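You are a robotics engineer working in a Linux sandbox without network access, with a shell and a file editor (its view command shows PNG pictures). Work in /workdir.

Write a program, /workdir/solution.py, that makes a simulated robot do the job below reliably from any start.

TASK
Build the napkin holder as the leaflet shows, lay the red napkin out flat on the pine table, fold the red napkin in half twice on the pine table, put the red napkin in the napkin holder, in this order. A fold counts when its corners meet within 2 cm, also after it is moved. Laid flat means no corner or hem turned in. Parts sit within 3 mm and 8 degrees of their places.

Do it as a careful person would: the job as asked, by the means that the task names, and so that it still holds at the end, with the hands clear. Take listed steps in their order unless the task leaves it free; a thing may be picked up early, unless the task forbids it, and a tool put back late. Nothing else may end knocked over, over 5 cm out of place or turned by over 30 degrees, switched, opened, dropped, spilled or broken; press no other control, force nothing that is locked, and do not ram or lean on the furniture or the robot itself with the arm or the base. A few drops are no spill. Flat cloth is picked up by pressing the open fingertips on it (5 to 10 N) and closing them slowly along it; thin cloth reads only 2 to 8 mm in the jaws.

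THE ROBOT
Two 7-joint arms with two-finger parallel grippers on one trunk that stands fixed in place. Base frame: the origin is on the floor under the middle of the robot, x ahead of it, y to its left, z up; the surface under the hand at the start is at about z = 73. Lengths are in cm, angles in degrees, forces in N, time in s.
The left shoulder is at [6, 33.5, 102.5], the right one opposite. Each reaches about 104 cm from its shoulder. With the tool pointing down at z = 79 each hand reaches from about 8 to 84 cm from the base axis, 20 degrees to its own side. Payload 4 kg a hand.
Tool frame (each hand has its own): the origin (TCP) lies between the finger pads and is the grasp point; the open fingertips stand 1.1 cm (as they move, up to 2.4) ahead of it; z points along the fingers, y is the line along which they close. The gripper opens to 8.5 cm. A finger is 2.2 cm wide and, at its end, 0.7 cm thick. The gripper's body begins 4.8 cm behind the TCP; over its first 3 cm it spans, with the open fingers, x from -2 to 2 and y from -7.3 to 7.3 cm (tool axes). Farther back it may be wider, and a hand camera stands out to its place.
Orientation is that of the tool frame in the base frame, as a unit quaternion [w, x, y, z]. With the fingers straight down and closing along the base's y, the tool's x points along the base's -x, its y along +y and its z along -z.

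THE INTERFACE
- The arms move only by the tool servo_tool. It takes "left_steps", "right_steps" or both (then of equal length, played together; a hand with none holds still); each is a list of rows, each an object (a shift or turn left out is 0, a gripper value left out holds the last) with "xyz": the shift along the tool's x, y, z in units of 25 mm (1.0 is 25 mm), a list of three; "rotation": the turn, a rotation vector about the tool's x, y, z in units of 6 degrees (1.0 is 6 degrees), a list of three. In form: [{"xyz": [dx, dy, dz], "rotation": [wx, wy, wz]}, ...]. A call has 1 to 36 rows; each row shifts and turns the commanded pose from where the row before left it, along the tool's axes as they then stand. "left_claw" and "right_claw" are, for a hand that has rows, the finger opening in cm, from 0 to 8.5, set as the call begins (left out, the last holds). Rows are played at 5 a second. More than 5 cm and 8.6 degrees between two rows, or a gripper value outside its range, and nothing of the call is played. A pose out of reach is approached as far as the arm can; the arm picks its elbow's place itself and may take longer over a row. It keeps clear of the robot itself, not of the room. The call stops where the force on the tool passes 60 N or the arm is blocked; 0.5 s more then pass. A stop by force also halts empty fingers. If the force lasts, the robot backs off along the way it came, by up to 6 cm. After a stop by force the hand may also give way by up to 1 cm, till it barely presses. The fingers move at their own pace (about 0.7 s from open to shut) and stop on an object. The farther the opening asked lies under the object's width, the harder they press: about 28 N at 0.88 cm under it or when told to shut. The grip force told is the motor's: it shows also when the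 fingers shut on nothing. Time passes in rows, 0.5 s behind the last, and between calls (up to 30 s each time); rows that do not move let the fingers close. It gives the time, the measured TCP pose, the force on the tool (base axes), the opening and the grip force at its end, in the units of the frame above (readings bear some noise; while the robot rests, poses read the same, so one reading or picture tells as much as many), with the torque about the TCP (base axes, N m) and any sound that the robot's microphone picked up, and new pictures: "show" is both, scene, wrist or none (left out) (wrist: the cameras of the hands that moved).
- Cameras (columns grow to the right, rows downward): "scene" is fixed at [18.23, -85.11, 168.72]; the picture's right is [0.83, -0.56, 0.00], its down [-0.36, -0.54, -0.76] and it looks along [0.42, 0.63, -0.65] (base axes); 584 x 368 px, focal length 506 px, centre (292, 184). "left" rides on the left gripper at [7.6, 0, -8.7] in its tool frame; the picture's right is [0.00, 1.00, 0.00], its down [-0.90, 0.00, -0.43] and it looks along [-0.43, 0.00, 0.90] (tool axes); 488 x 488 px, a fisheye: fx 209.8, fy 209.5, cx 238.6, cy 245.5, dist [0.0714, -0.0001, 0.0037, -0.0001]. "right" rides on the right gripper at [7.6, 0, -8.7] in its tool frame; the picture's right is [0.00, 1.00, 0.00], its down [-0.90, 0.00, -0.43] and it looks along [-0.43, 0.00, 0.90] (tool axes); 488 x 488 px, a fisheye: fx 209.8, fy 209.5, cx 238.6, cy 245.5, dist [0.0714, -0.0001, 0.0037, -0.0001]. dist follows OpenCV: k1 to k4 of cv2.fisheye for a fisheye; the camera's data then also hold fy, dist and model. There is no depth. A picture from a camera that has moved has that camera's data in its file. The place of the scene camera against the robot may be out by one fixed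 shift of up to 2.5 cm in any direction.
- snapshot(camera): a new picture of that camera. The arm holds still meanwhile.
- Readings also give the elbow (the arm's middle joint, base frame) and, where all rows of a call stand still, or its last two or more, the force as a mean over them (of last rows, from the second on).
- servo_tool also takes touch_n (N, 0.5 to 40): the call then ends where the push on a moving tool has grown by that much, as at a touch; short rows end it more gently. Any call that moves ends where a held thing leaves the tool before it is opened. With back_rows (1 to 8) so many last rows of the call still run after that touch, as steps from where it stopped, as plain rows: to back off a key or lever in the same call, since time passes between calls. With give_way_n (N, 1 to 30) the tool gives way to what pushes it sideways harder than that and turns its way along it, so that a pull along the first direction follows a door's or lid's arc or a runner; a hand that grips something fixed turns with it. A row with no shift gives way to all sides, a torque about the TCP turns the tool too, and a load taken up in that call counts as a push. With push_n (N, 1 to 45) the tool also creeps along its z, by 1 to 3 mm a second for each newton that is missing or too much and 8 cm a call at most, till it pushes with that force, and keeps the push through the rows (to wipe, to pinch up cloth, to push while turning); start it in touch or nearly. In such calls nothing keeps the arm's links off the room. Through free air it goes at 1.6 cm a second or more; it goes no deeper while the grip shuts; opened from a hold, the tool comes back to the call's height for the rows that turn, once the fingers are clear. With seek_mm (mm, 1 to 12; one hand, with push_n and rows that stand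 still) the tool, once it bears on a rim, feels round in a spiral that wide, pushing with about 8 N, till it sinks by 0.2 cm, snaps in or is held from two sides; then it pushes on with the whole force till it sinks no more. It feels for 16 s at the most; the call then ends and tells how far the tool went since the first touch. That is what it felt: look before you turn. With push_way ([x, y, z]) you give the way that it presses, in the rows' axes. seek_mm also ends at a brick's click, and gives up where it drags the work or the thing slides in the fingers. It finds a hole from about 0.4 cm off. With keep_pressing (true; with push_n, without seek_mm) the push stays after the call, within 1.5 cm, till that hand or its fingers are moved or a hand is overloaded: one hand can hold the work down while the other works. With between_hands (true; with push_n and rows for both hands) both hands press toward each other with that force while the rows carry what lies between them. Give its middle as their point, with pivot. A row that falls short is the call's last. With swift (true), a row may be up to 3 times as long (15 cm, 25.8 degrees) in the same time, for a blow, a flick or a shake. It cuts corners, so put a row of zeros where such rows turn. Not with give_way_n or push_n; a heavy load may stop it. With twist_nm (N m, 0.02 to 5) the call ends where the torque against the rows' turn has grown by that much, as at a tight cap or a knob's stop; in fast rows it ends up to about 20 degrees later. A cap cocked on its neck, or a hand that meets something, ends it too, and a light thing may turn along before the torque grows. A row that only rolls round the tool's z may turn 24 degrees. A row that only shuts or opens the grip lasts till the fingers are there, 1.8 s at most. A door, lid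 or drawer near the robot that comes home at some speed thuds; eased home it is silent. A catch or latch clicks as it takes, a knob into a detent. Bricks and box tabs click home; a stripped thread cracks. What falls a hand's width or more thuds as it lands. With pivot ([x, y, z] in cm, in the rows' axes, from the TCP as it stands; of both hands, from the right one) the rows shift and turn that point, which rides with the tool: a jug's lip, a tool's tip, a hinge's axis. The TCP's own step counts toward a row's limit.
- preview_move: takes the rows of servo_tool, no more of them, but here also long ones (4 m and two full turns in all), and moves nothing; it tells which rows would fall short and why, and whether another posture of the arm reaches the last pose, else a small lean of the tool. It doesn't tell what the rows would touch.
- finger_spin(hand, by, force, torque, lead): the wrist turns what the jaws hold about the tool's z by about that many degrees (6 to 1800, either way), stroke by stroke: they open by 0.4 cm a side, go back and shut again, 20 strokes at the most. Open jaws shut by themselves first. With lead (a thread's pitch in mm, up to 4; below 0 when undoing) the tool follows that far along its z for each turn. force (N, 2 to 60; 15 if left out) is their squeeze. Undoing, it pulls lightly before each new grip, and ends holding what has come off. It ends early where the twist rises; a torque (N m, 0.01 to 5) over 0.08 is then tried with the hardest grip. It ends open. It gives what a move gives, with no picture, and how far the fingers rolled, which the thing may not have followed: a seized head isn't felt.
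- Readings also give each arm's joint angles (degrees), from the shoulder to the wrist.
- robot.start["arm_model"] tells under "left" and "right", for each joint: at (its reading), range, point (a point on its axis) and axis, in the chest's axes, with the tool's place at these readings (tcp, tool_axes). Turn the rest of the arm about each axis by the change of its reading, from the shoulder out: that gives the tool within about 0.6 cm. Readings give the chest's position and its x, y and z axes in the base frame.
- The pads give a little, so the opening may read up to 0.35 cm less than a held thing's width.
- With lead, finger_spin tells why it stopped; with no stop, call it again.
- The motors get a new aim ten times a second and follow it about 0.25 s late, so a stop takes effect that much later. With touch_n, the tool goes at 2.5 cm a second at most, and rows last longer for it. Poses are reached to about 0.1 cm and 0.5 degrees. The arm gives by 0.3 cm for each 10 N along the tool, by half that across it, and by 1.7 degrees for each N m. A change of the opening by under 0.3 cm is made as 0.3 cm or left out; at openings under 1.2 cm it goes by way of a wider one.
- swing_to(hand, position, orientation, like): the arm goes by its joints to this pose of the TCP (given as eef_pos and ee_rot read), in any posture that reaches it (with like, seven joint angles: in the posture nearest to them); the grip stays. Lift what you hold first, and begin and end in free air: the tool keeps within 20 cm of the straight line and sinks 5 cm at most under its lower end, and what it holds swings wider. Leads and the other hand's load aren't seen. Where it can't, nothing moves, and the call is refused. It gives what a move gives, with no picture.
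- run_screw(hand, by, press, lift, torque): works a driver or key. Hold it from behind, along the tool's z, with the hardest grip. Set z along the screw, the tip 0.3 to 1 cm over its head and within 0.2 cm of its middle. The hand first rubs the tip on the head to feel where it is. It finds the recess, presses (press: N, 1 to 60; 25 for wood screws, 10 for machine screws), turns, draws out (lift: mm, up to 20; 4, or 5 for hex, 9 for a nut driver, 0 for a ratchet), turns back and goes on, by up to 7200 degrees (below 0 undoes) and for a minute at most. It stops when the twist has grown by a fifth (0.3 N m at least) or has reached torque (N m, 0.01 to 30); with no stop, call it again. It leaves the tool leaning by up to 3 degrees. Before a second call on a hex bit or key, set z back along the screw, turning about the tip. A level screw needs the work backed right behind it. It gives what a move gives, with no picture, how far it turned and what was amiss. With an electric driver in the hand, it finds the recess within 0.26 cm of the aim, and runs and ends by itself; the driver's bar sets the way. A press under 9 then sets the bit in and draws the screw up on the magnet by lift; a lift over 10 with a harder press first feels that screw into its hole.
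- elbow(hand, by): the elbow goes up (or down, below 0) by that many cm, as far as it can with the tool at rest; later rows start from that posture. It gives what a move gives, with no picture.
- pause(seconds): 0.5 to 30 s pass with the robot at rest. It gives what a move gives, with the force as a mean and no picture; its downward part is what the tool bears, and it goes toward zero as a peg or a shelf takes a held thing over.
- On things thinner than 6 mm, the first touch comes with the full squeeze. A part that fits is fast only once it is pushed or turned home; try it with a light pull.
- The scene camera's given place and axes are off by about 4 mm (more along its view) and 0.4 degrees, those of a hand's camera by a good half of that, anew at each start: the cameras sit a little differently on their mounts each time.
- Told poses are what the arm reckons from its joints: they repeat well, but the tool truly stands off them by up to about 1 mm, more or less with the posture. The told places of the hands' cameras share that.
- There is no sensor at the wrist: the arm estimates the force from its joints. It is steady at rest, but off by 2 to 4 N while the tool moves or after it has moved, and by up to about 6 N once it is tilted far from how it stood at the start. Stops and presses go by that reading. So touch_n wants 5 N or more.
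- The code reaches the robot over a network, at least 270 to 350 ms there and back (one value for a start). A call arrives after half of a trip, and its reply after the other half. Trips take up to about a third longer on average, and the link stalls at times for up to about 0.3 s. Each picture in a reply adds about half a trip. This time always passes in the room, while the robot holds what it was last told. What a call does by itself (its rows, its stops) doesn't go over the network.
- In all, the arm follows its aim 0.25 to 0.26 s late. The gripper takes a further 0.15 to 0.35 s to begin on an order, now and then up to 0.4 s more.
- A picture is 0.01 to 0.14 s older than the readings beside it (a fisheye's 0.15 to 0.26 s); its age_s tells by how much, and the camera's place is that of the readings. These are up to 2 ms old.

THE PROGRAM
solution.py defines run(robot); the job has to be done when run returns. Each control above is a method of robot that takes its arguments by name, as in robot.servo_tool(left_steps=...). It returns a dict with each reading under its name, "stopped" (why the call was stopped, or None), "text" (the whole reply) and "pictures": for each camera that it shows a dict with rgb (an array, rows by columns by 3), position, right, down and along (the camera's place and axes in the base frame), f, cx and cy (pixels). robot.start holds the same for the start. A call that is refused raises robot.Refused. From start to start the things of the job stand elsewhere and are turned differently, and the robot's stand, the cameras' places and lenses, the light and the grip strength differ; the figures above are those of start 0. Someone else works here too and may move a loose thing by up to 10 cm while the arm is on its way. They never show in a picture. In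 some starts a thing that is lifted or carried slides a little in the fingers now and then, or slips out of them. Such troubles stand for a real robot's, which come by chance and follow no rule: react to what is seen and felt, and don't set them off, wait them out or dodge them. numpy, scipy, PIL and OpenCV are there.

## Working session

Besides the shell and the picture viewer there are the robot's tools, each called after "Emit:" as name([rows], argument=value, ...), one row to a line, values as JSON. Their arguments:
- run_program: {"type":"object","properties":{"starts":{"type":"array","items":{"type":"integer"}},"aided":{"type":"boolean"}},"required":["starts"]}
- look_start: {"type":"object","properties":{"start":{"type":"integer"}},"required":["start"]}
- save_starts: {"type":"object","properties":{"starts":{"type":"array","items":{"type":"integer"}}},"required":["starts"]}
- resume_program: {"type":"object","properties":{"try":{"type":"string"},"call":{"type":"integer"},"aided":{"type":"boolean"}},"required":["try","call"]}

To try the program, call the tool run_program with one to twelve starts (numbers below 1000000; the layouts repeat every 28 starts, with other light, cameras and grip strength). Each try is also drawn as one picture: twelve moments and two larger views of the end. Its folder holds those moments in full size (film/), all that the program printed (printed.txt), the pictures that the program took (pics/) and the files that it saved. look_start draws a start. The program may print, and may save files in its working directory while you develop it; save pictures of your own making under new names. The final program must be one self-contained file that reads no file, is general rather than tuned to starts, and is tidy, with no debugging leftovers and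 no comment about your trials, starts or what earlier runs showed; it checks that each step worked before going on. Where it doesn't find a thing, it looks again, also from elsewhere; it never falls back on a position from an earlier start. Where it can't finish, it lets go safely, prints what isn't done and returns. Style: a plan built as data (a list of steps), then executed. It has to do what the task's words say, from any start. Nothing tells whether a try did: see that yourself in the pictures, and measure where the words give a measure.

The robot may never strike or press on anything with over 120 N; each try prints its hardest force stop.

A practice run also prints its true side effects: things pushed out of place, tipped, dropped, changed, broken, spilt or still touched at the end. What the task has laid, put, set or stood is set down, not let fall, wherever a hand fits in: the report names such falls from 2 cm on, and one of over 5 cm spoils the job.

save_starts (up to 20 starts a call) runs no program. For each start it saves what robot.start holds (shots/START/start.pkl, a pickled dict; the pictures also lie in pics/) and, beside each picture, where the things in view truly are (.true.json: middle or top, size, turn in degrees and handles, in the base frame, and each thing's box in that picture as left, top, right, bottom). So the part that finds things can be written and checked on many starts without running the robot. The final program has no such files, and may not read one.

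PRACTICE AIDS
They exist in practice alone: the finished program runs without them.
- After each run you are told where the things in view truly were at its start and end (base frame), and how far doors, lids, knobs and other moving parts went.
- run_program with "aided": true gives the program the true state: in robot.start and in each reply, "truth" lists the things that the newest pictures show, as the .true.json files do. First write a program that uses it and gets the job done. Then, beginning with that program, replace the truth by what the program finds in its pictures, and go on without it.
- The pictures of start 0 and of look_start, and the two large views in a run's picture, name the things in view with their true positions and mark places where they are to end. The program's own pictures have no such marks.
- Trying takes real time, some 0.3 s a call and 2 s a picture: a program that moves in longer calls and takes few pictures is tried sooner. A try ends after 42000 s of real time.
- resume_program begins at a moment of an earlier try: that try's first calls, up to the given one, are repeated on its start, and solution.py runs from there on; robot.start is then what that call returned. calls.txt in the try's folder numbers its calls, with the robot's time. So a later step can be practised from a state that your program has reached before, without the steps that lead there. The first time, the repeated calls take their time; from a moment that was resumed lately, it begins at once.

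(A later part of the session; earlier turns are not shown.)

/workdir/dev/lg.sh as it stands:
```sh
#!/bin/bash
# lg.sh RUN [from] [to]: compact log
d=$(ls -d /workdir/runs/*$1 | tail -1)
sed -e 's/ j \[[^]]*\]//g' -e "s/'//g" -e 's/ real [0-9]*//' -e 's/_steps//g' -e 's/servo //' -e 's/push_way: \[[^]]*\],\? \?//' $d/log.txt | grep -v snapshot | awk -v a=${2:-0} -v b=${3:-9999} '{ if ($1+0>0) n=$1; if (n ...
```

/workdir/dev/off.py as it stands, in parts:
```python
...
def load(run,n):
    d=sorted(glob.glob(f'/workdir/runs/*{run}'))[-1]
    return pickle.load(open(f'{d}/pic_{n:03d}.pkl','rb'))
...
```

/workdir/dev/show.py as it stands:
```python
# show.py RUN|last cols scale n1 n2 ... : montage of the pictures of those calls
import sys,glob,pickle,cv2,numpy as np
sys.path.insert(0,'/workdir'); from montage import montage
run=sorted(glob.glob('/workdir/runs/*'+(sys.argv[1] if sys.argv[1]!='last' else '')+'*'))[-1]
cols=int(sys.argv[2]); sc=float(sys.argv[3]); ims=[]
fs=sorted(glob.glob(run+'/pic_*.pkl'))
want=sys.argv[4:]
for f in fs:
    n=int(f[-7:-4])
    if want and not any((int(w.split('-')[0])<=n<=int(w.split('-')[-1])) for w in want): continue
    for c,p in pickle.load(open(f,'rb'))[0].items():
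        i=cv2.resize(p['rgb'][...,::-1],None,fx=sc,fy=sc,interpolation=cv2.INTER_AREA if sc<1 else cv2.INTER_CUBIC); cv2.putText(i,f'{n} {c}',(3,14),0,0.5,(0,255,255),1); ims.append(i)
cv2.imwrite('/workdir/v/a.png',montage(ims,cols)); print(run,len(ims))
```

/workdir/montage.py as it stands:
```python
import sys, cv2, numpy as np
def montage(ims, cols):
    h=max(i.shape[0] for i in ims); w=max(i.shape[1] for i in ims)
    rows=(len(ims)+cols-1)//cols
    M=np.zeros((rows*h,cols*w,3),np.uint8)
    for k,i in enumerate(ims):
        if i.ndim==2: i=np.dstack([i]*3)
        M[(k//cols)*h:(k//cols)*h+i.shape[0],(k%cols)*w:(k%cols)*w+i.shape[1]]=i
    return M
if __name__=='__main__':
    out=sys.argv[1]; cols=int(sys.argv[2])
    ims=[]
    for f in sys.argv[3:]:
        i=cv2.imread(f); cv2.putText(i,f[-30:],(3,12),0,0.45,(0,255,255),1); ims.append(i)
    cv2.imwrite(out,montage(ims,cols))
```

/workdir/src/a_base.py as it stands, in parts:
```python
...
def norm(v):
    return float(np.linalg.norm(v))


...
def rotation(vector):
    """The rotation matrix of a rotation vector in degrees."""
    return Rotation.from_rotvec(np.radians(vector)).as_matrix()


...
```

```bash
cd /workdir && W=260 bash dev/lg.sh 069_start1072 84 122 | sed 's/ T \[.*//' ; W=260 bash dev/lg.sh 069_start1072 264 302 | sed 's/ T \[.*//' | grep -v "claw: 8.5"; cat src/f_grips.py; python dev/show.py 069_start1072 3 1 101 103 283
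```

```text
85 {right: 14, right_claw: 8.5} t 185.1  | r [66.48, -49.28, 85.48] w 8.52 g 0.1 F [0.3, 1.4, 1.0]
87 {right: 3, right_claw: 8.5} t 187.2  | r [69.19, -40.82, 85.52] w 8.52 g 0.1 F [-1.6, 0.5, 1.0]
   >> close [-0.1, -0.3, 0.7] y3 t91/97 m0.82
89 {right: 5, right_claw: 6.0} t 190.0  | r [72.87, -41.28, 80.64] w 6.0 g 0.0 F [-1.6, 1.3, 2.2]
90 {right: 7, touch_n: 8} t 192.2  | r [72.95, -41.23, 77.16] w 6.0 g 0.2 F [1.2, -0.5, 1.4]
91 {right: 5, right_claw: 0.0} t 195.0  | r [72.96, -41.23, 77.19] w 0.0 g 29.9 F [1.2, -0.5, 1.2]
92 {right: 4, right_claw: 6.0} t 197.5  | r [72.96, -41.23, 77.19] w 5.97 g 0.0 F [1.1, -0.5, 0.9]
93 {right: 5} t 199.3  | r [72.84, -41.23, 84.71] w 5.97 g 0.1 F [-1.3, -0.6, -1.1]
94 {right: 4, right_claw: 8.5} t 201.7  | r [70.46, -47.99, 91.41] w 8.52 g 0.1 F [-0.2, 0.8, 0.4]
96 {right: 4, right_claw: 8.5} t 204.6  | r [56.06, -44.57, 91.73] w 8.52 g 0.0 F [0.5, 1.4, -0.8]
98 {right: 4, right_claw: 8.5} t 206.8  | r [64.79, -33.3, 91.44] w 8.52 g 0.0 F [0.7, 1.3, 1.8]
   >> survey [0.2, 0.1, 0.0] y0 t0/0 m0.80 [0.1, 0.0, 0.0] y0 t0/0 m0.80 [-0.1, -0.1, -0.0] y0 t0/0 m0.79 [0.0, -0.1, 0.0] y0 t97/97 m0.77
100 {right: 5, right_claw: 8.5} t 214.7  | r [64.9, -48.81, 85.5] w 8.52 g 0.1 F [1.2, -0.3, 0.8]
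102 {right: 3, right_claw: 8.5} t 217.7  | r [67.54, -40.56, 85.56] w 8.52 g 0.1 F [-0.3, 2.0, 1.5]
   >> close [-0.2, -0.2, 0.8] y2 t91/97 m0.83
104 {right: 5, right_claw: 6.0} t 220.7  | r [72.28, -41.18, 80.72] w 6.03 g 0.1 F [0.9, 1.6, 1.6]
105 {right: 7, touch_n: 8} t 223.7  | r [72.31, -41.07, 77.17] w 6.03 g 0.1 F [1.5, -0.1, 2.3]
106 {right: 5, right_claw: 0.0} t 226.3  | r [72.35, -41.03, 77.18] w 0.0 g 27.9 F [1.5, -0.3, 2.6]
107 {right: 4, right_claw: 6.0} t 228.7  | r [72.35, -41.03, 77.18] w 5.97 g 0.1 F [1.7, -0.2, 2.7]
108 {right: 5} t 230.6  | r [71.73, -40.93, 84.6] w 5.97 g 0.0 F [1.3, 0.6, 1.4]
109 {right: 4, right_claw: 8.5} t 232.4  | r [69.66, -47.91, 91.53] w 8.52 g 0.2 F [0.6, 0.8, 1.1]
111 {right: 4, right_claw: 8.5} t 234.6  | r [55.59, -44.29, 91.44] w 8.52 g 0.0 F [3.3, -0.7, 0.3]
113 {right: 4, right_claw: 8.5} t 237.5  | r [64.06, -33.29, 91.52] w 8.52 g 0.1 F [-2.0, 1.3, 1.0]
   >> survey [0.1, 0.1, 0.0] y0 t0/0 m0.80 [-0.1, -0.1, 0.0] y0 t0/0 m0.79 [0.1, 0.0, 0.0] y0 t0/0 m0.78 [-0.0, -0.1, 0.0] y0 t97/97 m0.77
115 {right: 5, right_claw: 8.5} t 245.4  | r [64.98, -48.75, 85.53] w 8.52 g 0.1 F [-2.2, -1.5, 1.4]
117 {right: 3, right_claw: 8.5} t 247.5  | r [67.33, -40.49, 85.43] w 8.52 g 0.0 F [-1.4, -0.3, 1.2]
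   >> close [-0.3, -0.3, 0.9] y2 t91/97 m0.83
119 {right: 5, right_claw: 6.0} t 251.1  | r [72.27, -41.04, 80.94] w 6.03 g 0.1 F [1.0, 0.4, 1.9]
120 {right: 7, touch_n: 8} t 253.4  | r [72.22, -41.16, 77.31] w 6.03 g 0.0 F [0.6, 0.4, 2.0]
121 {right: 5, right_claw: 0.0} t 256.2  | r [72.21, -41.17, 77.32] w 0.0 g 29.5 F [0.5, 0.5, 1.7]
122 {right: 4, right_claw: 6.0} t 258.4  | r [72.22, -41.17, 77.32] w 6.0 g 0.0 F [0.6, 0.4, 1.8]
   >> close [-0.1, -0.3, 0.8] y3 t90/97 m0.82
269 {right: 5, right_claw: 6.0} t 547.3  | r [73.02, -41.12, 80.83] w 6.0 g 0.0 F [0.5, 1.5, 1.9]
270 {right: 7, touch_n: 8} t 549.6  | r [72.95, -41.08, 77.1] w 6.0 g 0.1 F [-2.2, 0.7, 1.4]
271 {right: 5, right_claw: 0.0} t 552.6  | r [72.86, -41.06, 77.07] w 0.0 g 29.8 F [0.6, 1.1, 0.3]
272 {right: 4, right_claw: 6.0} t 555.1  | r [72.86, -41.06, 77.07] w 6.03 g 0.0 F [0.5, 1.2, 0.1]
273 {right: 5} t 556.9  | r [72.81, -41.16, 84.68] w 6.03 g 0.0 F [-0.1, 0.7, -0.6]
   >> survey [0.2, -0.0, -0.0] y0 t0/0 m0.81 [-0.1, -0.1, -0.0] y0 t0/0 m0.79 [0.1, -0.0, -0.0] y0 t0/0 m0.78 [-0.3, -0.2, 1.2] y1 t97/97 m0.77
   >> close [-0.1, -0.2, 0.4] y0 t89/97 m0.82
284 {right: 5, right_claw: 6.0} t 576.9  | r [72.98, -40.76, 79.64] w 6.03 g 0.0 F [-0.8, 1.0, 0.7]
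285 {right: 7, touch_n: 8} t 579.2  | r [72.98, -40.86, 76.1] w 6.03 g 0.5 F [-0.1, 1.4, 5.1]
286 {right: 5, right_claw: 0.0} t 580.7 stopped in row 1 (right hand): the force on the tool passed its limit at 60 N (the reading | r [73.21, -40.63, 76.61] w 2.67 g 0.0 F [0.4, 2.5, 5.5]
287 {right: 4, right_claw: 6.0} t 583.5  | r [73.03, -40.71, 76.13] w 6.03 g 0.0 F [0.2, -0.6, -1.3]
288 {right: 5} t 585.3  | r [72.98, -40.64, 83.58] w 6.03 g 0.0 F [-0.3, 0.7, -1.1]
   >> survey [0.1, 0.0, -0.0] y0 t0/0 m0.80 [0.1, 0.0, 0.0] y0 t0/0 m0.79 [-0.1, -0.1, 0.0] y0 t0/0 m0.78 [-0.0, -0.1, 0.0] y-0 t97/97 m0.77
   >> close [-0.1, -0.2, 0.4] y-0 t91/97 m0.82
299 {right: 5, right_claw: 6.0} t 607.2  | r [72.43, -42.76, 79.58] w 6.03 g 0.1 F [-0.1, 0.8, 1.8]
300 {right: 7, touch_n: 8} t 609.5  | r [72.45, -42.62, 75.98] w 6.03 g 0.2 F [-0.1, 0.6, 2.6]
301 {right: 5, right_claw: 0.0} t 612.7  | r [72.65, -42.62, 76.39] w 1.11 g 36.5 F [0.3, 1.3, 6.6]
302 {right: 4, right_claw: 6.0} t 616.3  | r [72.7, -42.56, 76.41] w 6.09 g 0.0 F [1.2, 1.8, -0.2]


# ---------------------------------------------------------------- grips on the parts

@dataclass
class Grip:
    """How a part is held: the TCP and the tool's axes in the part's own axes, and the width it has there."""
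    point: np.ndarray
    axes: np.ndarray
    width: float

    @classmethod
    def of(cls, part, p, R, width):
        return cls((p - part.foot) @ part.axes, part.axes.T @ R, width)

    def tool(self, part):
        return part.points(self.point), part.axes @ self.axes

    def part(self, shape, p, R):
        axes = R @ self.axes.T
        return Part(shape, p - axes @ self.point, axes)

    def holds(self, opening):
        return self.width - 0.45 < opening < self.width + 0.3


@dataclass
class Pick:
    """A part, and how the hand is to come to it."""
    part: Part
    grip: Grip
    opening: float
    spin: float = 0.0
    tilt: float = 0.0
    cost: float = 0.0

    def tool(self, part):
        return self.grip.tool(tilted(part.spun(self.spin), self.tilt))


def tilted(part, angle):
    """The part tipped about the x axis through its foot."""
    return Part(part.shape, part.foot, part.axes @ turn((1, 0, 0), angle))


def like(part, other):
    """The same part, its own axes turned as nearly like the other's as its symmetry allows."""
    turns = (0, 180) if part.shape is FENCE else range(360)
    return max((part.spun(angle) for angle in turns), key=lambda spun: spun.axes[:, 0] @ other.axes[:, 0])


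def pads_on(contact, frame, lean, drop, width):
    """The tool pose whose pads, closing along the frame's y, cover a point and end `drop` below it."""
    R, (cos, sin, _) = frame @ attitude(0, lean, 0), np.abs(toward(lean))
    side = min(1.1, 1.15 * drop / (cos + sin)) if drop > 1 else 1.1
    overlap = (drop - side * sin) / cos
    return contact + np.sign(lean) * (1.1 - side) * R[:, 0] - (fingertip(width) - overlap) * R[:, 2], R


def upright_grip(shape, lean, along=0.5):
    """From above: across a fence's pickets, or on a tree's lowest tier."""
    contact, drop, width = ((along, 0, 2.9), 1.55, 0.7) if shape is FENCE else ((0, 0, 2.25), 1.15, 3.2)
    return Grip(*pads_on(np.array(contact), np.eye(3), lean, drop, width), width)


def lying_tree_grip(part, lean, facing=0):
    """On the lowest tier, the camera toward the tip unless `facing` turns it round."""
    frame = turn(UP, heading(part.axes[:, 2]) + facing)
    return Grip.of(part, *pads_on(part.points((0, 0, 2.25)), frame, lean, 1.25, 3.2), 3.2)


def lying_fence_grip(part, end, facing, lean):
    """Near one end, between the foot and the pickets' tips."""
    up, along = part.axes[:, 1] * np.sign(part.axes[2, 1]), part.axes[:, 0] * facing
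    frame = np.column_stack([along, np.cross(up, along), up])
    return Grip.of(part, *pads_on(part.points((3.6 * end, 0, 2.1)), frame, lean, 0.2, 4.2), 4.2)


def edge_first(goal, grip, side, last_tilt):
    """Tool poses that dip a part's edge into its socket, slide it to the wall and set it upright there."""
    long = goal.shape is FENCE
    corner = np.array([5.0, side * 0.7, 0]) if long else np.array([0, side * 1.2, 0])
    stages = ((-0.35, -0.35, -0.8, 15, 2.5), (-0.35, -0.3, 0.22, 15, 2.5), (0.12, -0.3, 0.28, 15, 2.5),
              (0.12, -0.25, 0.28, 15, 0), (0.05, 0.1, 0.3, 15, 0), (0, 0.15, 0.55, 6, 0), (0, 0.1, SOCKET_DEPTH, 0, 0))
    way = []
    for x, y, depth, tilt, pitch in stages:
        axes = goal.axes @ turn((1, 0, 0), -side * max(tilt, last_tilt)) @ turn((0, 1, 0), pitch * long)
        spot = goal.points(corner + (x * long, side * y, SOCKET_DEPTH - depth))
        way.append(grip.tool(Part(goal.shape, spot - axes @ corner, axes)))
    return way
/workdir/runs/069_start1072 3
```

View /workdir/v/a.png

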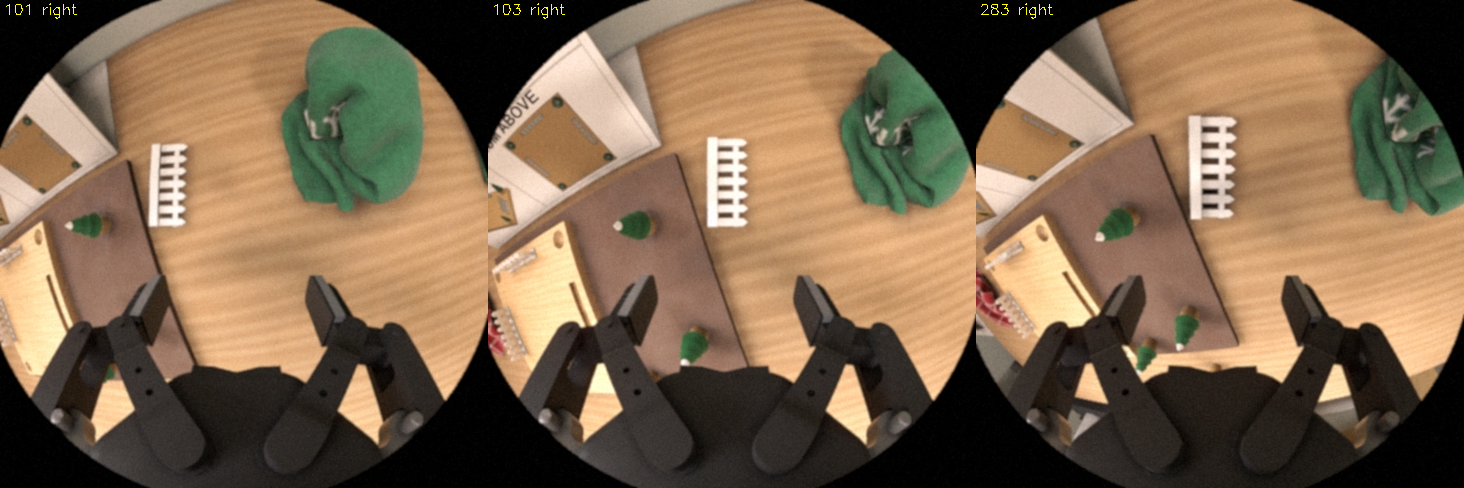

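```bash
cd /workdir && cat src/a_base.py | sed -n 1,152p | grep -v '^$' | sed -n 14,125p; grep -h "meet the other arm" runs/0[4-6]*/log.txt | wc -l; grep -l "meet the other arm" runs/0[3-6]*/log.txt; cat > /tmp/t.py <<'EOF'
exec(open('/workdir/dev/off.py').read())
import re
S=pickle.load(open(sorted(glob.glob('shots/*/start.pkl'))[0],'rb')); AM=S['arm_model']
def pts(hand,j):
    m=AM[hand]; J=m['joints'] if 'joints' in m else m
    P=[np.array(x['point'],float) for x in J]+[np.array(m['tcp'],float)]; A=[np.array(x['axis'],float) for x in J]
    for k in range(7):
        R=rotation(A[k]*(j[k]-J[k]['at']))
        for i in range(k+1,8): P[i]=P[k]+R@(P[i]-P[k])
        for i in range(k+1,7): A[i]=R@A[i]
    return np.array(P)+(0,0,102.5)
def seg(p,a,b):
    t=np.clip((p-a)@(b-a)/((b-a)@(b-a)),0,1); return norm(a+t*(b-a)-p)
out=[]
for f in sorted(glob.glob('runs/0[4-6]*/log.txt')):
    cur={}
    for l in open(f):
        for h,j in re.findall(r'\| ([lr]) \[[^|]*? j \[([^\]]*)\]',l): cur[h]=[float(x) for x in j.split(',')]
        bad='meet the other arm' in l
        if len(cur)==2 and (bad or ("'left_claw': 0.0" in l and "'right_claw': 0.0" in l)):
            L,R=pts('left',cur['l']),pts('right',cur['r'])
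            out.append((round(seg(R[5][:2],L[1][:2],L[5][:2]),1),round(seg(R[5],L[3],L[5]),1),bad,f[5:19],l.split()[0]))
print(len(out)); seen=set()
for o in sorted(out)[:70]:
    if (o[3],o[2]) not in seen: print(o); seen.add((o[3],o[2]))
EOF
python /tmp/t.py
```

```text
OTHER = {"left": "right", "right": "left"}
SHOULDER = {"left": np.array([6.0, 33.5, 102.5]), "right": np.array([6.0, -33.5, 102.5])}
UPPER_ARM, FOREARM, WRIST_TO_TCP = 42.1, 31.4, 31.0
WRIST_REACH = 72.3
WIDE = 8.5
UP = np.array([0.0, 0.0, 1.0])
DOWN = np.diag([-1.0, 1.0, -1.0])
class Trouble(Exception):
    """A step can't be finished."""
# ---------------------------------------------------------------- geometry
def unit(v):
    v = np.asarray(v, float)
    return v / max(np.linalg.norm(v), 1e-9)
def norm(v):
    return float(np.linalg.norm(v))
def heading(v):
    return float(np.degrees(np.arctan2(v[1], v[0])))
def toward(angle):
    """The level unit vector with that heading."""
    return np.array([np.cos(np.radians(angle)), np.sin(np.radians(angle)), 0.0])
def wrap(angle, period=360.0):
    return (angle + period / 2) % period - period / 2
def at(xy, z):
    return np.array([xy[0], xy[1], z], float)
def block(x, y, z):
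    return np.array(list(itertools.product(x, y, z)), float)
def turn(axis, angle):
    return Rotation.from_rotvec(unit(axis) * np.radians(angle)).as_matrix()
def rotation(vector):
    """The rotation matrix of a rotation vector in degrees."""
    return Rotation.from_rotvec(np.radians(vector)).as_matrix()
def rotation_vector(R):
    return np.degrees(Rotation.from_matrix(R).as_rotvec())
def attitude(yaw, lean=0.0, lean_heading=0.0):
    """Tool axes: fingers down, camera toward `yaw`, then the fingers swung out toward `lean_heading`."""
    return turn(toward(lean_heading - 90), lean) @ turn(UP, yaw + 180) @ DOWN
def split_attitude(R):
    """The yaw and the lean (a level rotation vector) that `attitude` would build R from."""
    axis = np.cross(-UP, R[:, 2])
    lean = unit(axis) * np.degrees(np.arctan2(norm(axis), -R[2, 2]))
    return heading((rotation(-lean) @ R)[:, 0]), lean
def wrist_of(p, R):
    return np.asarray(p) - WRIST_TO_TCP * R[:, 2]
def stretch(hand, p, R):
    """How far the wrist is from the shoulder at this tool pose."""
    return norm(wrist_of(p, R) - SHOULDER[hand])
def bearing(hand, p):
    return heading(np.asarray(p)[:2] - SHOULDER[hand][:2])
def wrist_bend(hand, p, R):
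    """The angle between the forearm and the fingers, with the elbow up."""
    reach = stretch(hand, p, R)
    out = (wrist_of(p, R) - SHOULDER[hand]) / reach
    along = min((reach ** 2 + FOREARM ** 2 - UPPER_ARM ** 2) / (2 * reach), FOREARM)
    forearm = along * out - np.sqrt(max(FOREARM ** 2 - along ** 2, 0)) * unit(UP - out[2] * out)
    return float(np.degrees(np.arccos(np.clip(unit(forearm) @ R[:, 2], -1, 1))))
def reachable(hand, p, R, reach=WRIST_REACH):
    roll = wrap(split_attitude(R)[0] - bearing(hand, wrist_of(p, R)))
    return 30 < stretch(hand, p, R) <= reach and abs(roll) < 150 and wrist_bend(hand, p, R) < 112
def drawn_in(hand, p, R):
    """The point itself or, if the arm is too short for it, the nearest one at its height toward the shoulder."""
    p = np.array(p, float)
    while stretch(hand, p, R) > WRIST_REACH + 0.5 and norm((wrist_of(p, R) - SHOULDER[hand])[:2]) > 1:
        p -= 0.2 * toward(bearing(hand, wrist_of(p, R)))
    return p
def fingertip(opening):
    """How far ahead of the TCP the fingertips stand."""
    return float(np.sqrt(5.69 ** 2 - (opening / 2 - 0.54) ** 2) - 3.21)
def touching(xy, R, opening, z=TABLE_Z):
    """The TCP's place at which the lowest edge of the fingertips touches a level at this point."""
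    low = fingertip(opening) * R[:, 2] - 1.1 * np.clip(R[2, 0] / 0.15, -1, 1) * R[:, 0]
    tips = block((-1.1, 1.1), (-opening / 2 - 0.7, opening / 2 + 0.7), [fingertip(opening)]) @ R.T
    return at(np.asarray(xy)[:2] - low[:2], z - tips[:, 2].min())
def downward(R):
    return (-UP @ R).tolist()
def gripper_boxes(opening):
    """Fingertip, pad, link, knuckles, body and camera as boxes (low and high corner) on the tool's +y side."""
    inner, tip = opening / 2, fingertip(opening)
    return np.array([[(-1.1, inner, tip - 3.9), (1.1, inner + 0.8, tip)],
                     [(-1.1, inner, tip - 3.9), (1.1, inner + 1.3, tip - 2.0)],
                     [(-1.4, inner, tip - 7.0), (1.4, inner + 2.7, tip - 3.9)],
                     [(-2.0, -7.3, -7.8), (2.0, 7.3, -4.5)],
                     [(-4.5, -4.5, -32.0), (4.5, 4.5, -7.8)],
                     [(3.0, -3.0, -14.0), (10.0, 3.0, -7.0)]])
def gripper_gaps(points, boxes):
    """The distance of points (in the tool's axes) from the gripper; negative inside it."""
    points = np.stack([points[..., 0], np.abs(points[..., 1]), points[..., 2]], -1)[..., None, :]
    return np.maximum(boxes[:, 0] - points, points - boxes[:, 1]).max(-1).min(-1)
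49
runs/035_start0/log.txt
runs/035_start20/log.txt
runs/035_start22/log.txt
runs/035_start25/log.txt
runs/035_start8/log.txt
runs/035_start9/log.txt
runs/037_start0/log.txt
runs/046_start3/log.txt
runs/065_start1011/log.txt
runs/065_start1015/log.txt
runs/065_start1030/log.txt
runs/065_start1033/log.txt
runs/065_start1034/log.txt
runs/065_start1036/log.txt
runs/065_start1048/log.txt
runs/065_start1054/log.txt
runs/069_start1082/log.txtTraceback (most recent call last):
  File "/tmp/t.py", line 21, in <module>
    L,R=pts('left',cur['l']),pts('right',cur['r'])
        ~~~^^^^^^^^^^^^^^^^^
  File "/tmp/t.py", line 6, in pts
    P=[np.array(x['point'],float) for x in J]+[np.array(m['tcp'],float)]; A=[np.array(x['axis'],float) for x in J]
                ~^^^^^^^^^
TypeError: string indices must be integers, not 'str'
```

```bash
cd /workdir && cat src/j_fold.py src/k_plan.py; cat dev/sol_full.py dev/res.py
```

```text
# ---------------------------------------------------------------- folding

CLAMP_ROWS, CLAMP_LEAN = range(-25, -31, -1), 42
CREASE_PINCH, CREASE_PUSH, CREASE_BIAS = 3.4, 7.0, 0.4
HEM_BIAS = 1.5


class Folder(Spreader):
    """Folds the napkin, and lets it jut out over the table's left end where the left hand is to take it by its faces."""

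    @cached_property
    def row(self):
        """How far along the table's left end the napkin is taken, so that the left hand still reaches under it."""
        R = attitude(self.table.yaw, CLAMP_LEAN, self.table.yaw - 90)
        return min(CLAMP_ROWS, key=lambda row: max(stretch("left", self.table.point(row, TABLE_END + 3, TABLE_Z), R), 67.5))

    def fold_once(self):
        """Lifts the flat napkin at both ends of the crease and lays the hanging halves down together."""
        middles = (self.spread.square + np.roll(self.spread.square, -1, 0)) / 2
        left, right = (max(middles, key=lambda point: point @ self.way(angle)) for angle in (90, -90))
        way = unit(left - right)
        left, right = (end - CREASE_BIAS * across(way) for end in (left, right))
        poses = self.plan_pair([Hold(left - 1.4 * way, across(way)), Hold(right + 1.6 * way, across(way))], CREASE_PINCH)
        if not poses:
            self.spread_once(self.spread, self.way(180))
        if not poses or not self.pinch_up(poses, CREASE_PINCH, CREASE_PUSH, (0.1, 0.5)):
            return False
        return self.lay_halved(Bar(self.rig, self.table))

    def spans(self, hand, tip, inward):
        """How far the two halves of the napkin reach out on the table from a hand that holds up its crease."""
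        view, outs = self.rig.view(hand), np.arange(-17, 17, 0.1)
        points = at(tip, CLOTH_Z) + outs[:, None, None] * np.cross(UP, inward) + np.arange(0, 3, 0.25)[:, None] * inward
        red = (view.sample(view.redness, points) > 0.3) & (view.sample(view.clear, points) > 0.9)
        outs = outs[red.mean(1) > 0.4]
        return -outs.min(initial=0), outs.max(initial=0)

    def let_out(self, bar):
        """Sets the pinched crease down and spreads it with the opening fingers."""
        bar.lift(0.4, step=0.6)
        for opening in (None, 3.0, 5.0, 6.5):
            self.rig.stay(HANDS, 4, claw=opening, push_n=6.0)
        self.rise(HANDS)

    def lay_halved(self, bar):
        for height in (3, 5, 7):
            bar.lift(height, step=1.2)
            tips = bar.tips()
            spans = [self.spans(hand, tip, unit(other - tip)) for hand, tip, other in zip(HANDS, tips, tips[::-1])]
            dbg('tent', height, np.round(spans, 1).tolist())
        if np.ptp(spans) > 2.0:
            self.let_out(bar)
            return False
        self.open_side = self.way(0)
        bar.lift(19, step=1.2)
        stages = [(self.row - SIDE / 4 + ahead, LANE + 2, height, 0)
                  for ahead, height in ((22, 19), (22, 17.5), (19, 14), (13, 10.5), (6, 4.5), (0, 0.9))]
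        bar.go(stages[0], step=1.5, swivel=4)
        self.rig.stay(HANDS, 5)
        bar.go(*stages[1:], step=1.2)
        self.release(HANDS, 3.5)
        self.look_closely(self.spot(self.row, LANE + 2))
        dbg_fold('F1', 0)
        return self.spread.is_halved(self.open_side)

    def look_closely(self, around, support=TABLE_Z):
        return self.look(around, support + 0.35, support + 29)

    @cached_property
    def end(self):
        """The place on the table's left edge where the napkin is taken, and the heading from there on to the table."""
        for place in ((0, -6), (4, -12), (-5, -2)):
            view = self.view_from(self.spot(self.row + place[0], TABLE_END + place[1]), 100)
            if edge := table_edge(view, self.spot(self.row, TABLE_END), self.table.yaw - 90, 12):
                return edge
        raise Trouble("the table's left end isn't to be seen")

    def inland(self, distance, height=0.0, aside=0.0):
        return self.end[0] + distance * toward(self.end[1]) + aside * toward(self.end[1] + 90) + height * UP

    def slide(self, xy, yaw, *stages):
        """Presses on the napkin with open fingers and takes it through stages of place and turn."""
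        R = attitude(yaw)
        p = touching(xy, R, WIDE)
        if self.hover({"left": (p, R)}, WIDE):
            self.press("left", p, R, 8.0)
            way = [(at(xy, self.rig.place("left")[2]), attitude(yaw + spin)) for xy, spin in stages]
            self.rig.follow({"left": way}, step=1.2, swivel=4, push_n=8.0)
            self.rise(["left"])

    def jut(self, facing, overhang, corner=False):
        """Slides and turns the napkin till the side or corner that now faces this way juts out by that much."""
        outward = self.end[1] + 180
        for attempt in range(8):
            box = self.spread.box
            outs = (box if corner else (box + np.roll(box, 1, 0)) / 2) - box.mean(0)
            out = max(outs, key=lambda out: out @ toward(facing)[:2])
            half = (SIDE / 8 ** 0.5 if corner else SIDE / 2) - 0.1
            middle = box.mean(0) - out + half * unit(out)
            spin, to = wrap(outward - heading(out)), self.inland(half - overhang)[:2]
            dbg('jut', round(spin, 1), np.round(self.table.local(to) - self.table.local(middle), 1))
            slack = (2.0 if corner else 1.0) * max(1, (attempt + 2) / 4)
            if abs(spin) < 2 * slack and abs((to - middle) @ toward(outward)[:2]) < 0.35 * slack and norm(to - middle) < 0.8:
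                return (self.end[0][:2] - middle) @ toward(self.end[1])[:2] + half
            free = self.spot(-21, 38)
            stages = [(free, 0), (free, spin)] if abs(spin) > 25 else []
            if abs(spin) > 25 or norm(to - middle) > 16:
                to = to - 3 * toward(outward)[:2]
            to = to + 0.25 * unit(to - middle)
            yaw = min(heading(out) + np.arange(0, 360, 90), key=lambda yaw: abs(wrap(yaw + spin / 2 - self.table.yaw)))
            self.slide(middle, yaw, *stages, (to, spin))
            facing = heading(out) + wrap(split_attitude(self.rig.pose("left")[1])[0] - yaw)
            if not self.look_closely(to).is_folded:
                break
        raise Trouble("the napkin can't be brought to the table's edge")

    def clamp(self, overhang, aside):
        """Brings one finger up under the jutting cloth and shuts the other on it; tells whether the hand has it."""
        rig, R = self.rig, attitude(self.end[1] + 90, CLAMP_LEAN, self.end[1])

        def pose(out, height, opening):
            return self.inland(-out, height, aside) - R @ (0, -opening / 2, fingertip(opening)), R

        rig.swing("left", drawn_in("left", pose(-2, 11, 6)[0], R), R, (-24, 55, 34, 80, -50, 90))
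        if not rig.move("left", *pose(overhang + 1.5, 1.4, 6), claw=6) and self.spread.lies_as_in(rig.view("left")):
            stages = ((overhang + 1.5, -2.8), (0.7, -2.8), (1.0, -1.3), (0.8, -0.5))
            stopped = rig.follow({"left": [pose(*stage, 6) for stage in stages]}, step=0.8, touch_n=8)
            dbg_if(stopped, 'CLAMPSTOP')
            if not rig.off("left", pose(*stages[-1], 6)):
                for out, height, opening in ((0.6, -0.3, 4.5), (0.45, -0.1, 3.2), (0.35, 0.0, 2.0)):
                    rig.move("left", *pose(out, height, opening), claw=opening)
                rig.stay(["left"], 4, claw=0)
                dbg_view('clamped')
                if self.has_cloth("left"):
                    return True
            rig.follow({"left": [(rig.place("left") - 4 * toward(self.end[1]), R), pose(overhang + 3, 1.4, 4)]},
                       claws={"left": 4}, step=0.5)
        self.rise(["left"])
        return False

    def take_at_edge(self, facing, overhang, corner=False):
        """Takes the side or corner of the napkin that now faces this way; gives how far it juts out then."""
        for _ in range(4):
            jutting = self.jut(facing, overhang, corner)
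            if self.clamp(jutting, 0 if corner else HEM_BIAS):
                return jutting
            facing = self.end[1] + 180
            if not self.look_closely(self.spread.middle).is_folded:
                break
        raise Trouble("the napkin can't be taken at the table's edge")

    def fold_again(self):
        """Takes the left end of the halved napkin and lays it over on the right one."""
        rig, inward = self.rig, self.end[1]
        overhang = self.take_at_edge(inward + 180, 2.0)
        last, self.open_side = SIDE - 2 * overhang + 0.95, self.way(-45)

        def pose(distance, height, lean):
            R = attitude(inward + 90, lean, inward)
            return self.inland(distance, height, HEM_BIAS) - fingertip(0) * R[:, 2], R

        stages = ((1.2, 2.4, 20), (3, 3.1, -10), (6, 3.1, -30), (12, 3.1, -35), (last - 5, 3, -35), (last, 0.9, -35))
        rig.follow({"left": [pose(*stage) for stage in stages]}, step=0.7, swivel=4)
        dbg_view('held')
        rig.stay(["left"], 3, claw=1.5)
        rig.move("left", *pose(last + 0.3, 2.0, -38), claw=3.8, step=0.3)
        rig.follow({"left": [pose(last + 2, 2.4, -38), pose(last + 5, 3.5, -38)]}, step=0.6)
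        self.rise(["left"])
        self.look_closely(self.inland(0.75 * SIDE - overhang)[:2])
        dbg_fold('F2', 0)
        return self.spread.is_quartered

    def put_in_holder(self):
        """Carries the folded napkin by its four corners and lays it along the holder's diagonal."""
        rig, builder, inward = self.rig, self.builder, self.end[1]
        self.take_at_edge(self.table.yaw - 45, 3.0, corner=True)
        builder.find_holder()
        rig.park("right")
        holder, yaw, self.open_side = builder.holder, builder.holder.yaw + 45, self.way(135)

        def pose(along, height):
            tip = holder.point(0, 0.7, HOLDER_TOP + height) + along * toward(yaw + 90)
            return swayed("left", tip, attitude(yaw), yaw - 90)

        way = [swayed("left", self.inland(by, height), attitude(inward + 90, lean, inward), inward)
               for by, height, lean in ((1.5, 6, 35), (5, 13, 20), (12, 20, 0), (14, 25, 0))]
        rig.follow({"left": way}, step=1.2, swivel=4)
        dbg_fold('hang')
        rig.follow({"left": [pose(25, 27), pose(-8, 27), pose(-11.5, 21)]}, step=1.5, swivel=4)
        rig.stay(["left"], 5)
        rig.follow({"left": [pose(*stage) for stage in ((-11.5, 19), (-9, 16.5), (-3, 13), (3, 7.5), (6.6, 0.8))]}, step=1.0)
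        dbg_fold('laid')
        rig.stay(["left"], 4, claw=3.0)
        rig.follow({"left": [pose(7.6, 1.4), pose(8.2, 2.6), pose(8.4, 4), pose(8.4, 10)]}, step=0.6)
        spread = self.look_closely(holder.point(-3, 3)[:2], HOLDER_TOP)
        dbg_fold('END', 0)
        inside = np.abs(holder.local(spread.outline)).max() < SOCKET_OFFSET
        return inside and spread.is_box(15, 15, 3.2) and spread.pleats < 1.8


# ---------------------------------------------------------------- the plan

@dataclass
class Step:
    """`act` does the step and tells whether it worked; if not, the plan goes on from `back` steps before it."""
    name: str
    act: callable
    back: int = 0
    tries: int = 2


def make_plan(builder, folder):
    fences = [Step(f"set a fence in the {slot} slot", partial(builder.fill, slot)) for slot in SLOTS]
    trees = [Step(f"set a tree in the {hole} hole", partial(builder.fill, hole)) for hole in HOLES]
    return [Step("find the holder's base", builder.begin),
            *fences,
            *trees,
            Step("see that the holder is complete", builder.is_complete, back=len(fences + trees), tries=3),
            Step("lay the napkin out flat", folder.lay_flat, tries=3),
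            Step("fold the napkin in half", folder.fold_once, back=1, tries=10),
            Step("fold the napkin in half again", folder.fold_again, back=2, tries=5),
            Step("put the napkin in the holder", folder.put_in_holder, back=3, tries=3),
            Step("see that the holder is still complete", builder.is_complete)]


def execute(plan, rig):
    """Works through the plan; gives the steps that aren't done."""
    index = 0
    while index < len(plan):
        step = plan[index]
        dbg('STEP', step.name)
        try:
            done = step.act()
        except (Trouble, rig.robot.Refused) as trouble:
            print(f"{step.name}: {trouble}")
            rig.put_down_all()
            done = False
        step.tries -= not done
        if not step.tries:
            break
        index += 1 if done else -step.back
    return plan[index:]


def run(robot):
    rig = Rig(robot)
    builder = Builder(rig)
    undone = execute(make_plan(builder, Folder(rig, builder)), rig)
    rig.put_down_all()
    print("Not done: " + "; ".join(step.name for step in undone) if undone else "All steps are done.")
exec(open('/workdir/dev/off.py').read())
import os,traceback
START=int(os.getcwd().split('start')[-1].split('_')[0])
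real_run=run
CAP=1150; REDO=False
class Cap(Exception): pass
_call=Rig.call
def call(self,c,**a):
    if self.reading['clock']>CAP: raise Cap('time')
    return _call(self,c,**a)
Rig.call=call
_lay=Folder.lay_flat
def lay(self):
    if not REDO and self.open_side.any(): raise Cap('redo')
    return _lay(self)
Folder.lay_flat=lay
def run(robot):
    global SPY,FRAME
    SPY=spy=Spy(robot)
    if spy.truth:
        spy.snapshot(camera='scene'); h=named(spy.truth,'napkin holder')[0]; FRAME=Holder(np.array(h['centre'][:2]),h['yaw']+90)
    try: real_run(spy)
    except Cap as e: print('CAP',e,spy.n)
    except Exception: print(traceback.format_exc()[-500:])
    if spy.truth: dbg_end(spy)
# head for resumed tests: true holder, stored mount
exec(open('/workdir/dev/off.py').read())
import os,json,random
START=int(os.getcwd().split('start')[-1].split('_')[0]); random.seed(START)
def resumed(robot,src):
    global SPY,FRAME
    SPY=spy=Spy(robot); rig=Rig(spy); b=Builder(rig); T=[]
    for f in glob.glob(f'/workdir/shots/{START%28}/**/*.true.json',recursive=True):
        j=json.load(open(f)); T+=j if isinstance(j,list) else j.get('things',[])
    h=[x for x in T if x['name']=='napkin holder' and 'centre' in x][0]
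    FRAME=b.holder=b.frame=Holder(np.array(h['centre'][:2]),h['yaw']+90); b.filled=[*SLOTS,*HOLES]
    rig.mounts['left']=np.load(f'/workdir/runs/{src}_start{START}/mount.npy')
    s=Folder(rig,b); s.table=b.frame; spy.snapshot(camera='left')
    return spy,rig,b,s
```

```bash
cd /workdir && python - <<'EOF'
import pickle,glob
S=pickle.load(open(sorted(glob.glob('shots/*/start.pkl'))[0],'rb')); print(str(S['arm_model']['left'])[:500])
EOF
grep -h "meet the other arm" runs/065*/log.txt | sed 's/ F \[[^j]*j/ j/g' | cut -c1-250 | head -12
```

```text
{'at': [-1.11, 15.99, -34.1, 84.1, 8.9, 82.72, 146.9], 'range': [[-175.0, 175.0], [-126.0, 126.0], [-175.0, 175.0], [2.0, 145.0], [-175.0, 175.0], [-117.0, 117.0], [-175.0, 175.0]], 'point': [[6.0, 33.0, -12.84], [5.99, 33.54, 0.0], [11.77, 34.29, 20.22], [17.23, 33.86, 40.55], [34.21, 22.04, 37.98], [43.0, 16.29, 36.62], [42.96, 16.27, 19.87]], 'axis': [[0.0, 0.0, -1.0], [-0.0193, 0.9998, 0.0], [0.2753, 0.0053, 0.9613], [0.5228, 0.8383, -0.1544], [0.8308, -0.5417, -0.1281], [0.5461, 0.8377, -0.
322 servo {'right_steps': 27, 'right_claw': 4.0} t 790.5 real 4730  | r [43.08, 23.31, 88.09] w 3.96 g 0.1 j [44, 67, -53, 38, 48, 88, 112] ## right hand out of reach, approached as far as the arm can: row 24 (row 24: the arm would meet the other arm
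331 servo {'right_steps': 28, 'right_claw': 4.0} t 815.9 real 4766  | r [43.21, 22.44, 88.35] w 3.96 g 0.1 j [45, 63, -41, 41, 37, 84, 113] ## right hand out of reach, approached as far as the arm can: row 25 (row 25: the arm would meet the other arm
267 servo {'right_steps': 17, 'right_claw': 4.0} t 682.6 real 4367  | r [37.02, 9.59, 89.84] w 4.0 g 0.1 j [68, 37, 22, 85, -14, 60, -36] ## right hand out of reach, approached as far as the arm can: row 12 (row 12: the arm would meet the other arm; 
113 servo {'right_steps': 15, 'right_claw': 4.0} t 282.9 real 1229  | r [40.59, 12.06, 88.44] w 4.03 g 0.0 j [35, 48, -36, 73, 28, 68, -50] ## right hand out of reach, approached as far as the arm can: row 12 (row 12: the arm would meet the other arm
216 servo {'right_steps': 26, 'right_claw': 4.0} t 542.0 real 2762  | r [46.85, 14.8, 88.17] w 4.03 g 0.0 j [36, 56, -36, 55, 31, 76, 119] ## right hand out of reach, approached as far as the arm can: row 23 (row 23: the arm would meet the other arm;
430 servo {'right_steps': 19} t 1066.5 real 7036  | r [17.94, 20.14, 85.92] w 4.05 g 0.0 j [66, 58, -17, 53, 4, 89, -162] ## right hand out of reach, approached as far as the arm can: row 1 (row 1: the arm would meet the other arm; short by 2.9 cm an
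511 servo {'right_steps': 20, 'right_claw': 4.0} t 1272.8 real 8313  | r [44.46, 33.64, 89.43] w 4.05 g 0.1 j [46, 58, -37, 56, 44, 51, -30] ## right hand out of reach, approached as far as the arm can: row 15 (row 15: the arm would meet the other ar
422 servo {'right_steps': 14, 'right_claw': 4.0} t 1078.5 real 6875  | r [35.8, 3.13, 91.22] w 4.03 g 0.0 j [37, 30, -22, 96, 15, 55, -7] ## right hand out of reach, approached as far as the arm can: row 8 (row 8: the arm would meet the other arm; sh
94 servo {'right_steps': 15, 'right_claw': 4.0} t 231.4 real 1005  | r [42.95, 20.05, 88.31] w 3.96 g 0.0 j [47, 56, -21, 50, 18, 77, -26] ## right hand out of reach, approached as far as the arm can: row 12 (row 12: the arm would meet the other arm;
219 servo {'right_steps': 15, 'right_claw': 4.0} t 545.9 real 2997  | r [42.15, 17.97, 88.87] w 4.0 g 0.1 j [57, 50, 5, 58, -3, 71, -51] ## right hand out of reach, approached as far as the arm can: row 11 (row 11: the arm would meet the other arm; s
312 servo {'right_steps': 18, 'right_claw': 4.0} t 830.2 real 5156  | r [42.9, 18.25, 89.85] w 4.04 g 0.0 j [48, 48, -13, 62, 10, 66, 6] ## right hand out of reach, approached as far as the arm can: row 13 (row 13: the arm would meet the other arm; s
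370 servo {'right_steps': 26, 'right_claw': 4.0} t 938.0 real 6470  | r [50.27, 22.43, 88.06] w 4.05 g 0.0 j [45, 66, -36, 30, 36, 85, 126] ## right hand out of reach, approached as far as the arm can: row 23 (row 23: the arm would meet the other arm
```

```bash
cd /workdir && cat > /tmp/t.py <<'EOF'
exec(open('/workdir/dev/off.py').read())
import re
S=pickle.load(open(sorted(glob.glob('shots/*/start.pkl'))[0],'rb')); AM=S['arm_model']
def pts(hand,j):
    m=AM[hand]
    P=[np.array(x,float) for x in m['point']]+[np.array(m['tcp'],float)]; A=[np.array(x,float) for x in m['axis']]
    for k in range(7):
        R=rotation(A[k]*(j[k]-m['at'][k]))
        for i in range(k+1,8): P[i]=P[k]+R@(P[i]-P[k])
        for i in range(k+1,7): A[i]=R@A[i]
    return np.array(P)+(0,0,102.5)
def seg(p,a,b):
    t=np.clip((p-a)@(b-a)/((b-a)@(b-a)),0,1); return norm(a+t*(b-a)-p)
out=[]
for f in sorted(glob.glob('runs/0[4-6]*/log.txt')):
    cur={}
    for l in open(f):
        for h,j in re.findall(r'\| ([lr]) \[[^|]*? j \[([^\]]*)\]',l): cur[h]=[float(x) for x in j.split(',')]
        bad='meet the other arm' in l
        if len(cur)==2 and (bad or ("'left_claw': 0.0" in l and "'right_claw': 0.0" in l)):
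            L,R=pts('left',cur['l']),pts('right',cur['r'])
            out.append((round(seg(R[5][:2],L[1][:2],L[5][:2]),1),round(seg(R[5],L[3],L[5]),1),bad,f[5:19],l.split()[0],cur['l'][2],L[3].round().tolist(),L[5].round().tolist(),R[5].round().tolist()))
print(len(out)); seen=set()
for i,o in enumerate(sorted(out)):
    if (o[3],o[2]) not in seen and (o[2] or i<45): print(*o); seen.add((o[3],o[2]))
EOF
python /tmp/t.py
```

```text
488
3.9 19.8 False 046_start2/log 447 -12.0 [37.0, 40.0, 130.0] [59.0, 37.0, 107.0] [34.0, 32.0, 107.0]
6.9 16.7 False 041_start6/log 605 14.0 [34.0, 31.0, 134.0] [50.0, 36.0, 107.0] [32.0, 28.0, 106.0]
7.4 14.5 False 065_start1036/ 398 -1.0 [39.0, 31.0, 128.0] [61.0, 28.0, 106.0] [43.0, 23.0, 106.0]
7.8 16.1 False 065_start1039/ 120 10.0 [38.0, 28.0, 129.0] [59.0, 30.0, 106.0] [39.0, 24.0, 106.0]
8.3 17.3 False 065_start1015/ 282 4.0 [37.0, 26.0, 130.0] [58.0, 23.0, 107.0] [37.0, 19.0, 106.0]
9.1 15.8 False 065_start1011/ 346 9.0 [37.0, 31.0, 131.0] [58.0, 33.0, 107.0] [40.0, 24.0, 107.0]
9.5 11.0 True 065_start1036/ 219 -2.0 [40.0, 29.0, 127.0] [66.0, 23.0, 110.0] [42.0, 18.0, 120.0]
9.8 9.7 True 065_start1011/ 322 7.0 [36.0, 31.0, 132.0] [58.0, 33.0, 110.0] [43.0, 23.0, 119.0]
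10.9 16.2 False 065_start1048/ 347 2.0 [37.0, 28.0, 130.0] [58.0, 25.0, 107.0] [41.0, 17.0, 106.0]
11.4 10.6 True 065_start1054/ 370 7.0 [37.0, 31.0, 131.0] [60.0, 33.0, 110.0] [48.0, 22.0, 120.0]
11.4 11.8 True 069_start1082/ 380 14.0 [44.0, 23.0, 117.0] [74.0, 19.0, 107.0] [57.0, 11.0, 118.0]
11.6 13.5 False 065_start1030/ 231 8.0 [38.0, 26.0, 129.0] [59.0, 25.0, 107.0] [47.0, 15.0, 106.0]
12.0 12.3 False 068_start1011/ 25 -2.0 [29.0, 27.0, 137.0] [37.0, 24.0, 107.0] [49.0, 23.0, 104.0]
12.1 10.5 True 065_start1030/ 216 12.0 [36.0, 26.0, 131.0] [59.0, 25.0, 110.0] [47.0, 15.0, 119.0]
12.3 16.3 True 065_start1033/ 430 34.0 [30.0, 34.0, 137.0] [36.0, 47.0, 109.0] [25.0, 29.0, 115.0]
17.9 12.1 True 065_start1015/ 267 30.0 [34.0, 19.0, 130.0] [57.0, 23.0, 110.0] [36.0, 9.0, 121.0]
18.0 12.7 True 065_start1048/ 312 24.0 [41.0, 27.0, 126.0] [67.0, 34.0, 110.0] [42.0, 16.0, 121.0]
20.7 10.9 True 046_start3/log 932 43.0 [42.0, 27.0, 124.0] [66.0, 43.0, 110.0] [39.0, 18.0, 119.0]
32.8 11.7 True 065_start1034/ 422 68.0 [34.0, 14.0, 127.0] [47.0, 37.0, 110.0] [34.0, 3.0, 122.0]
```

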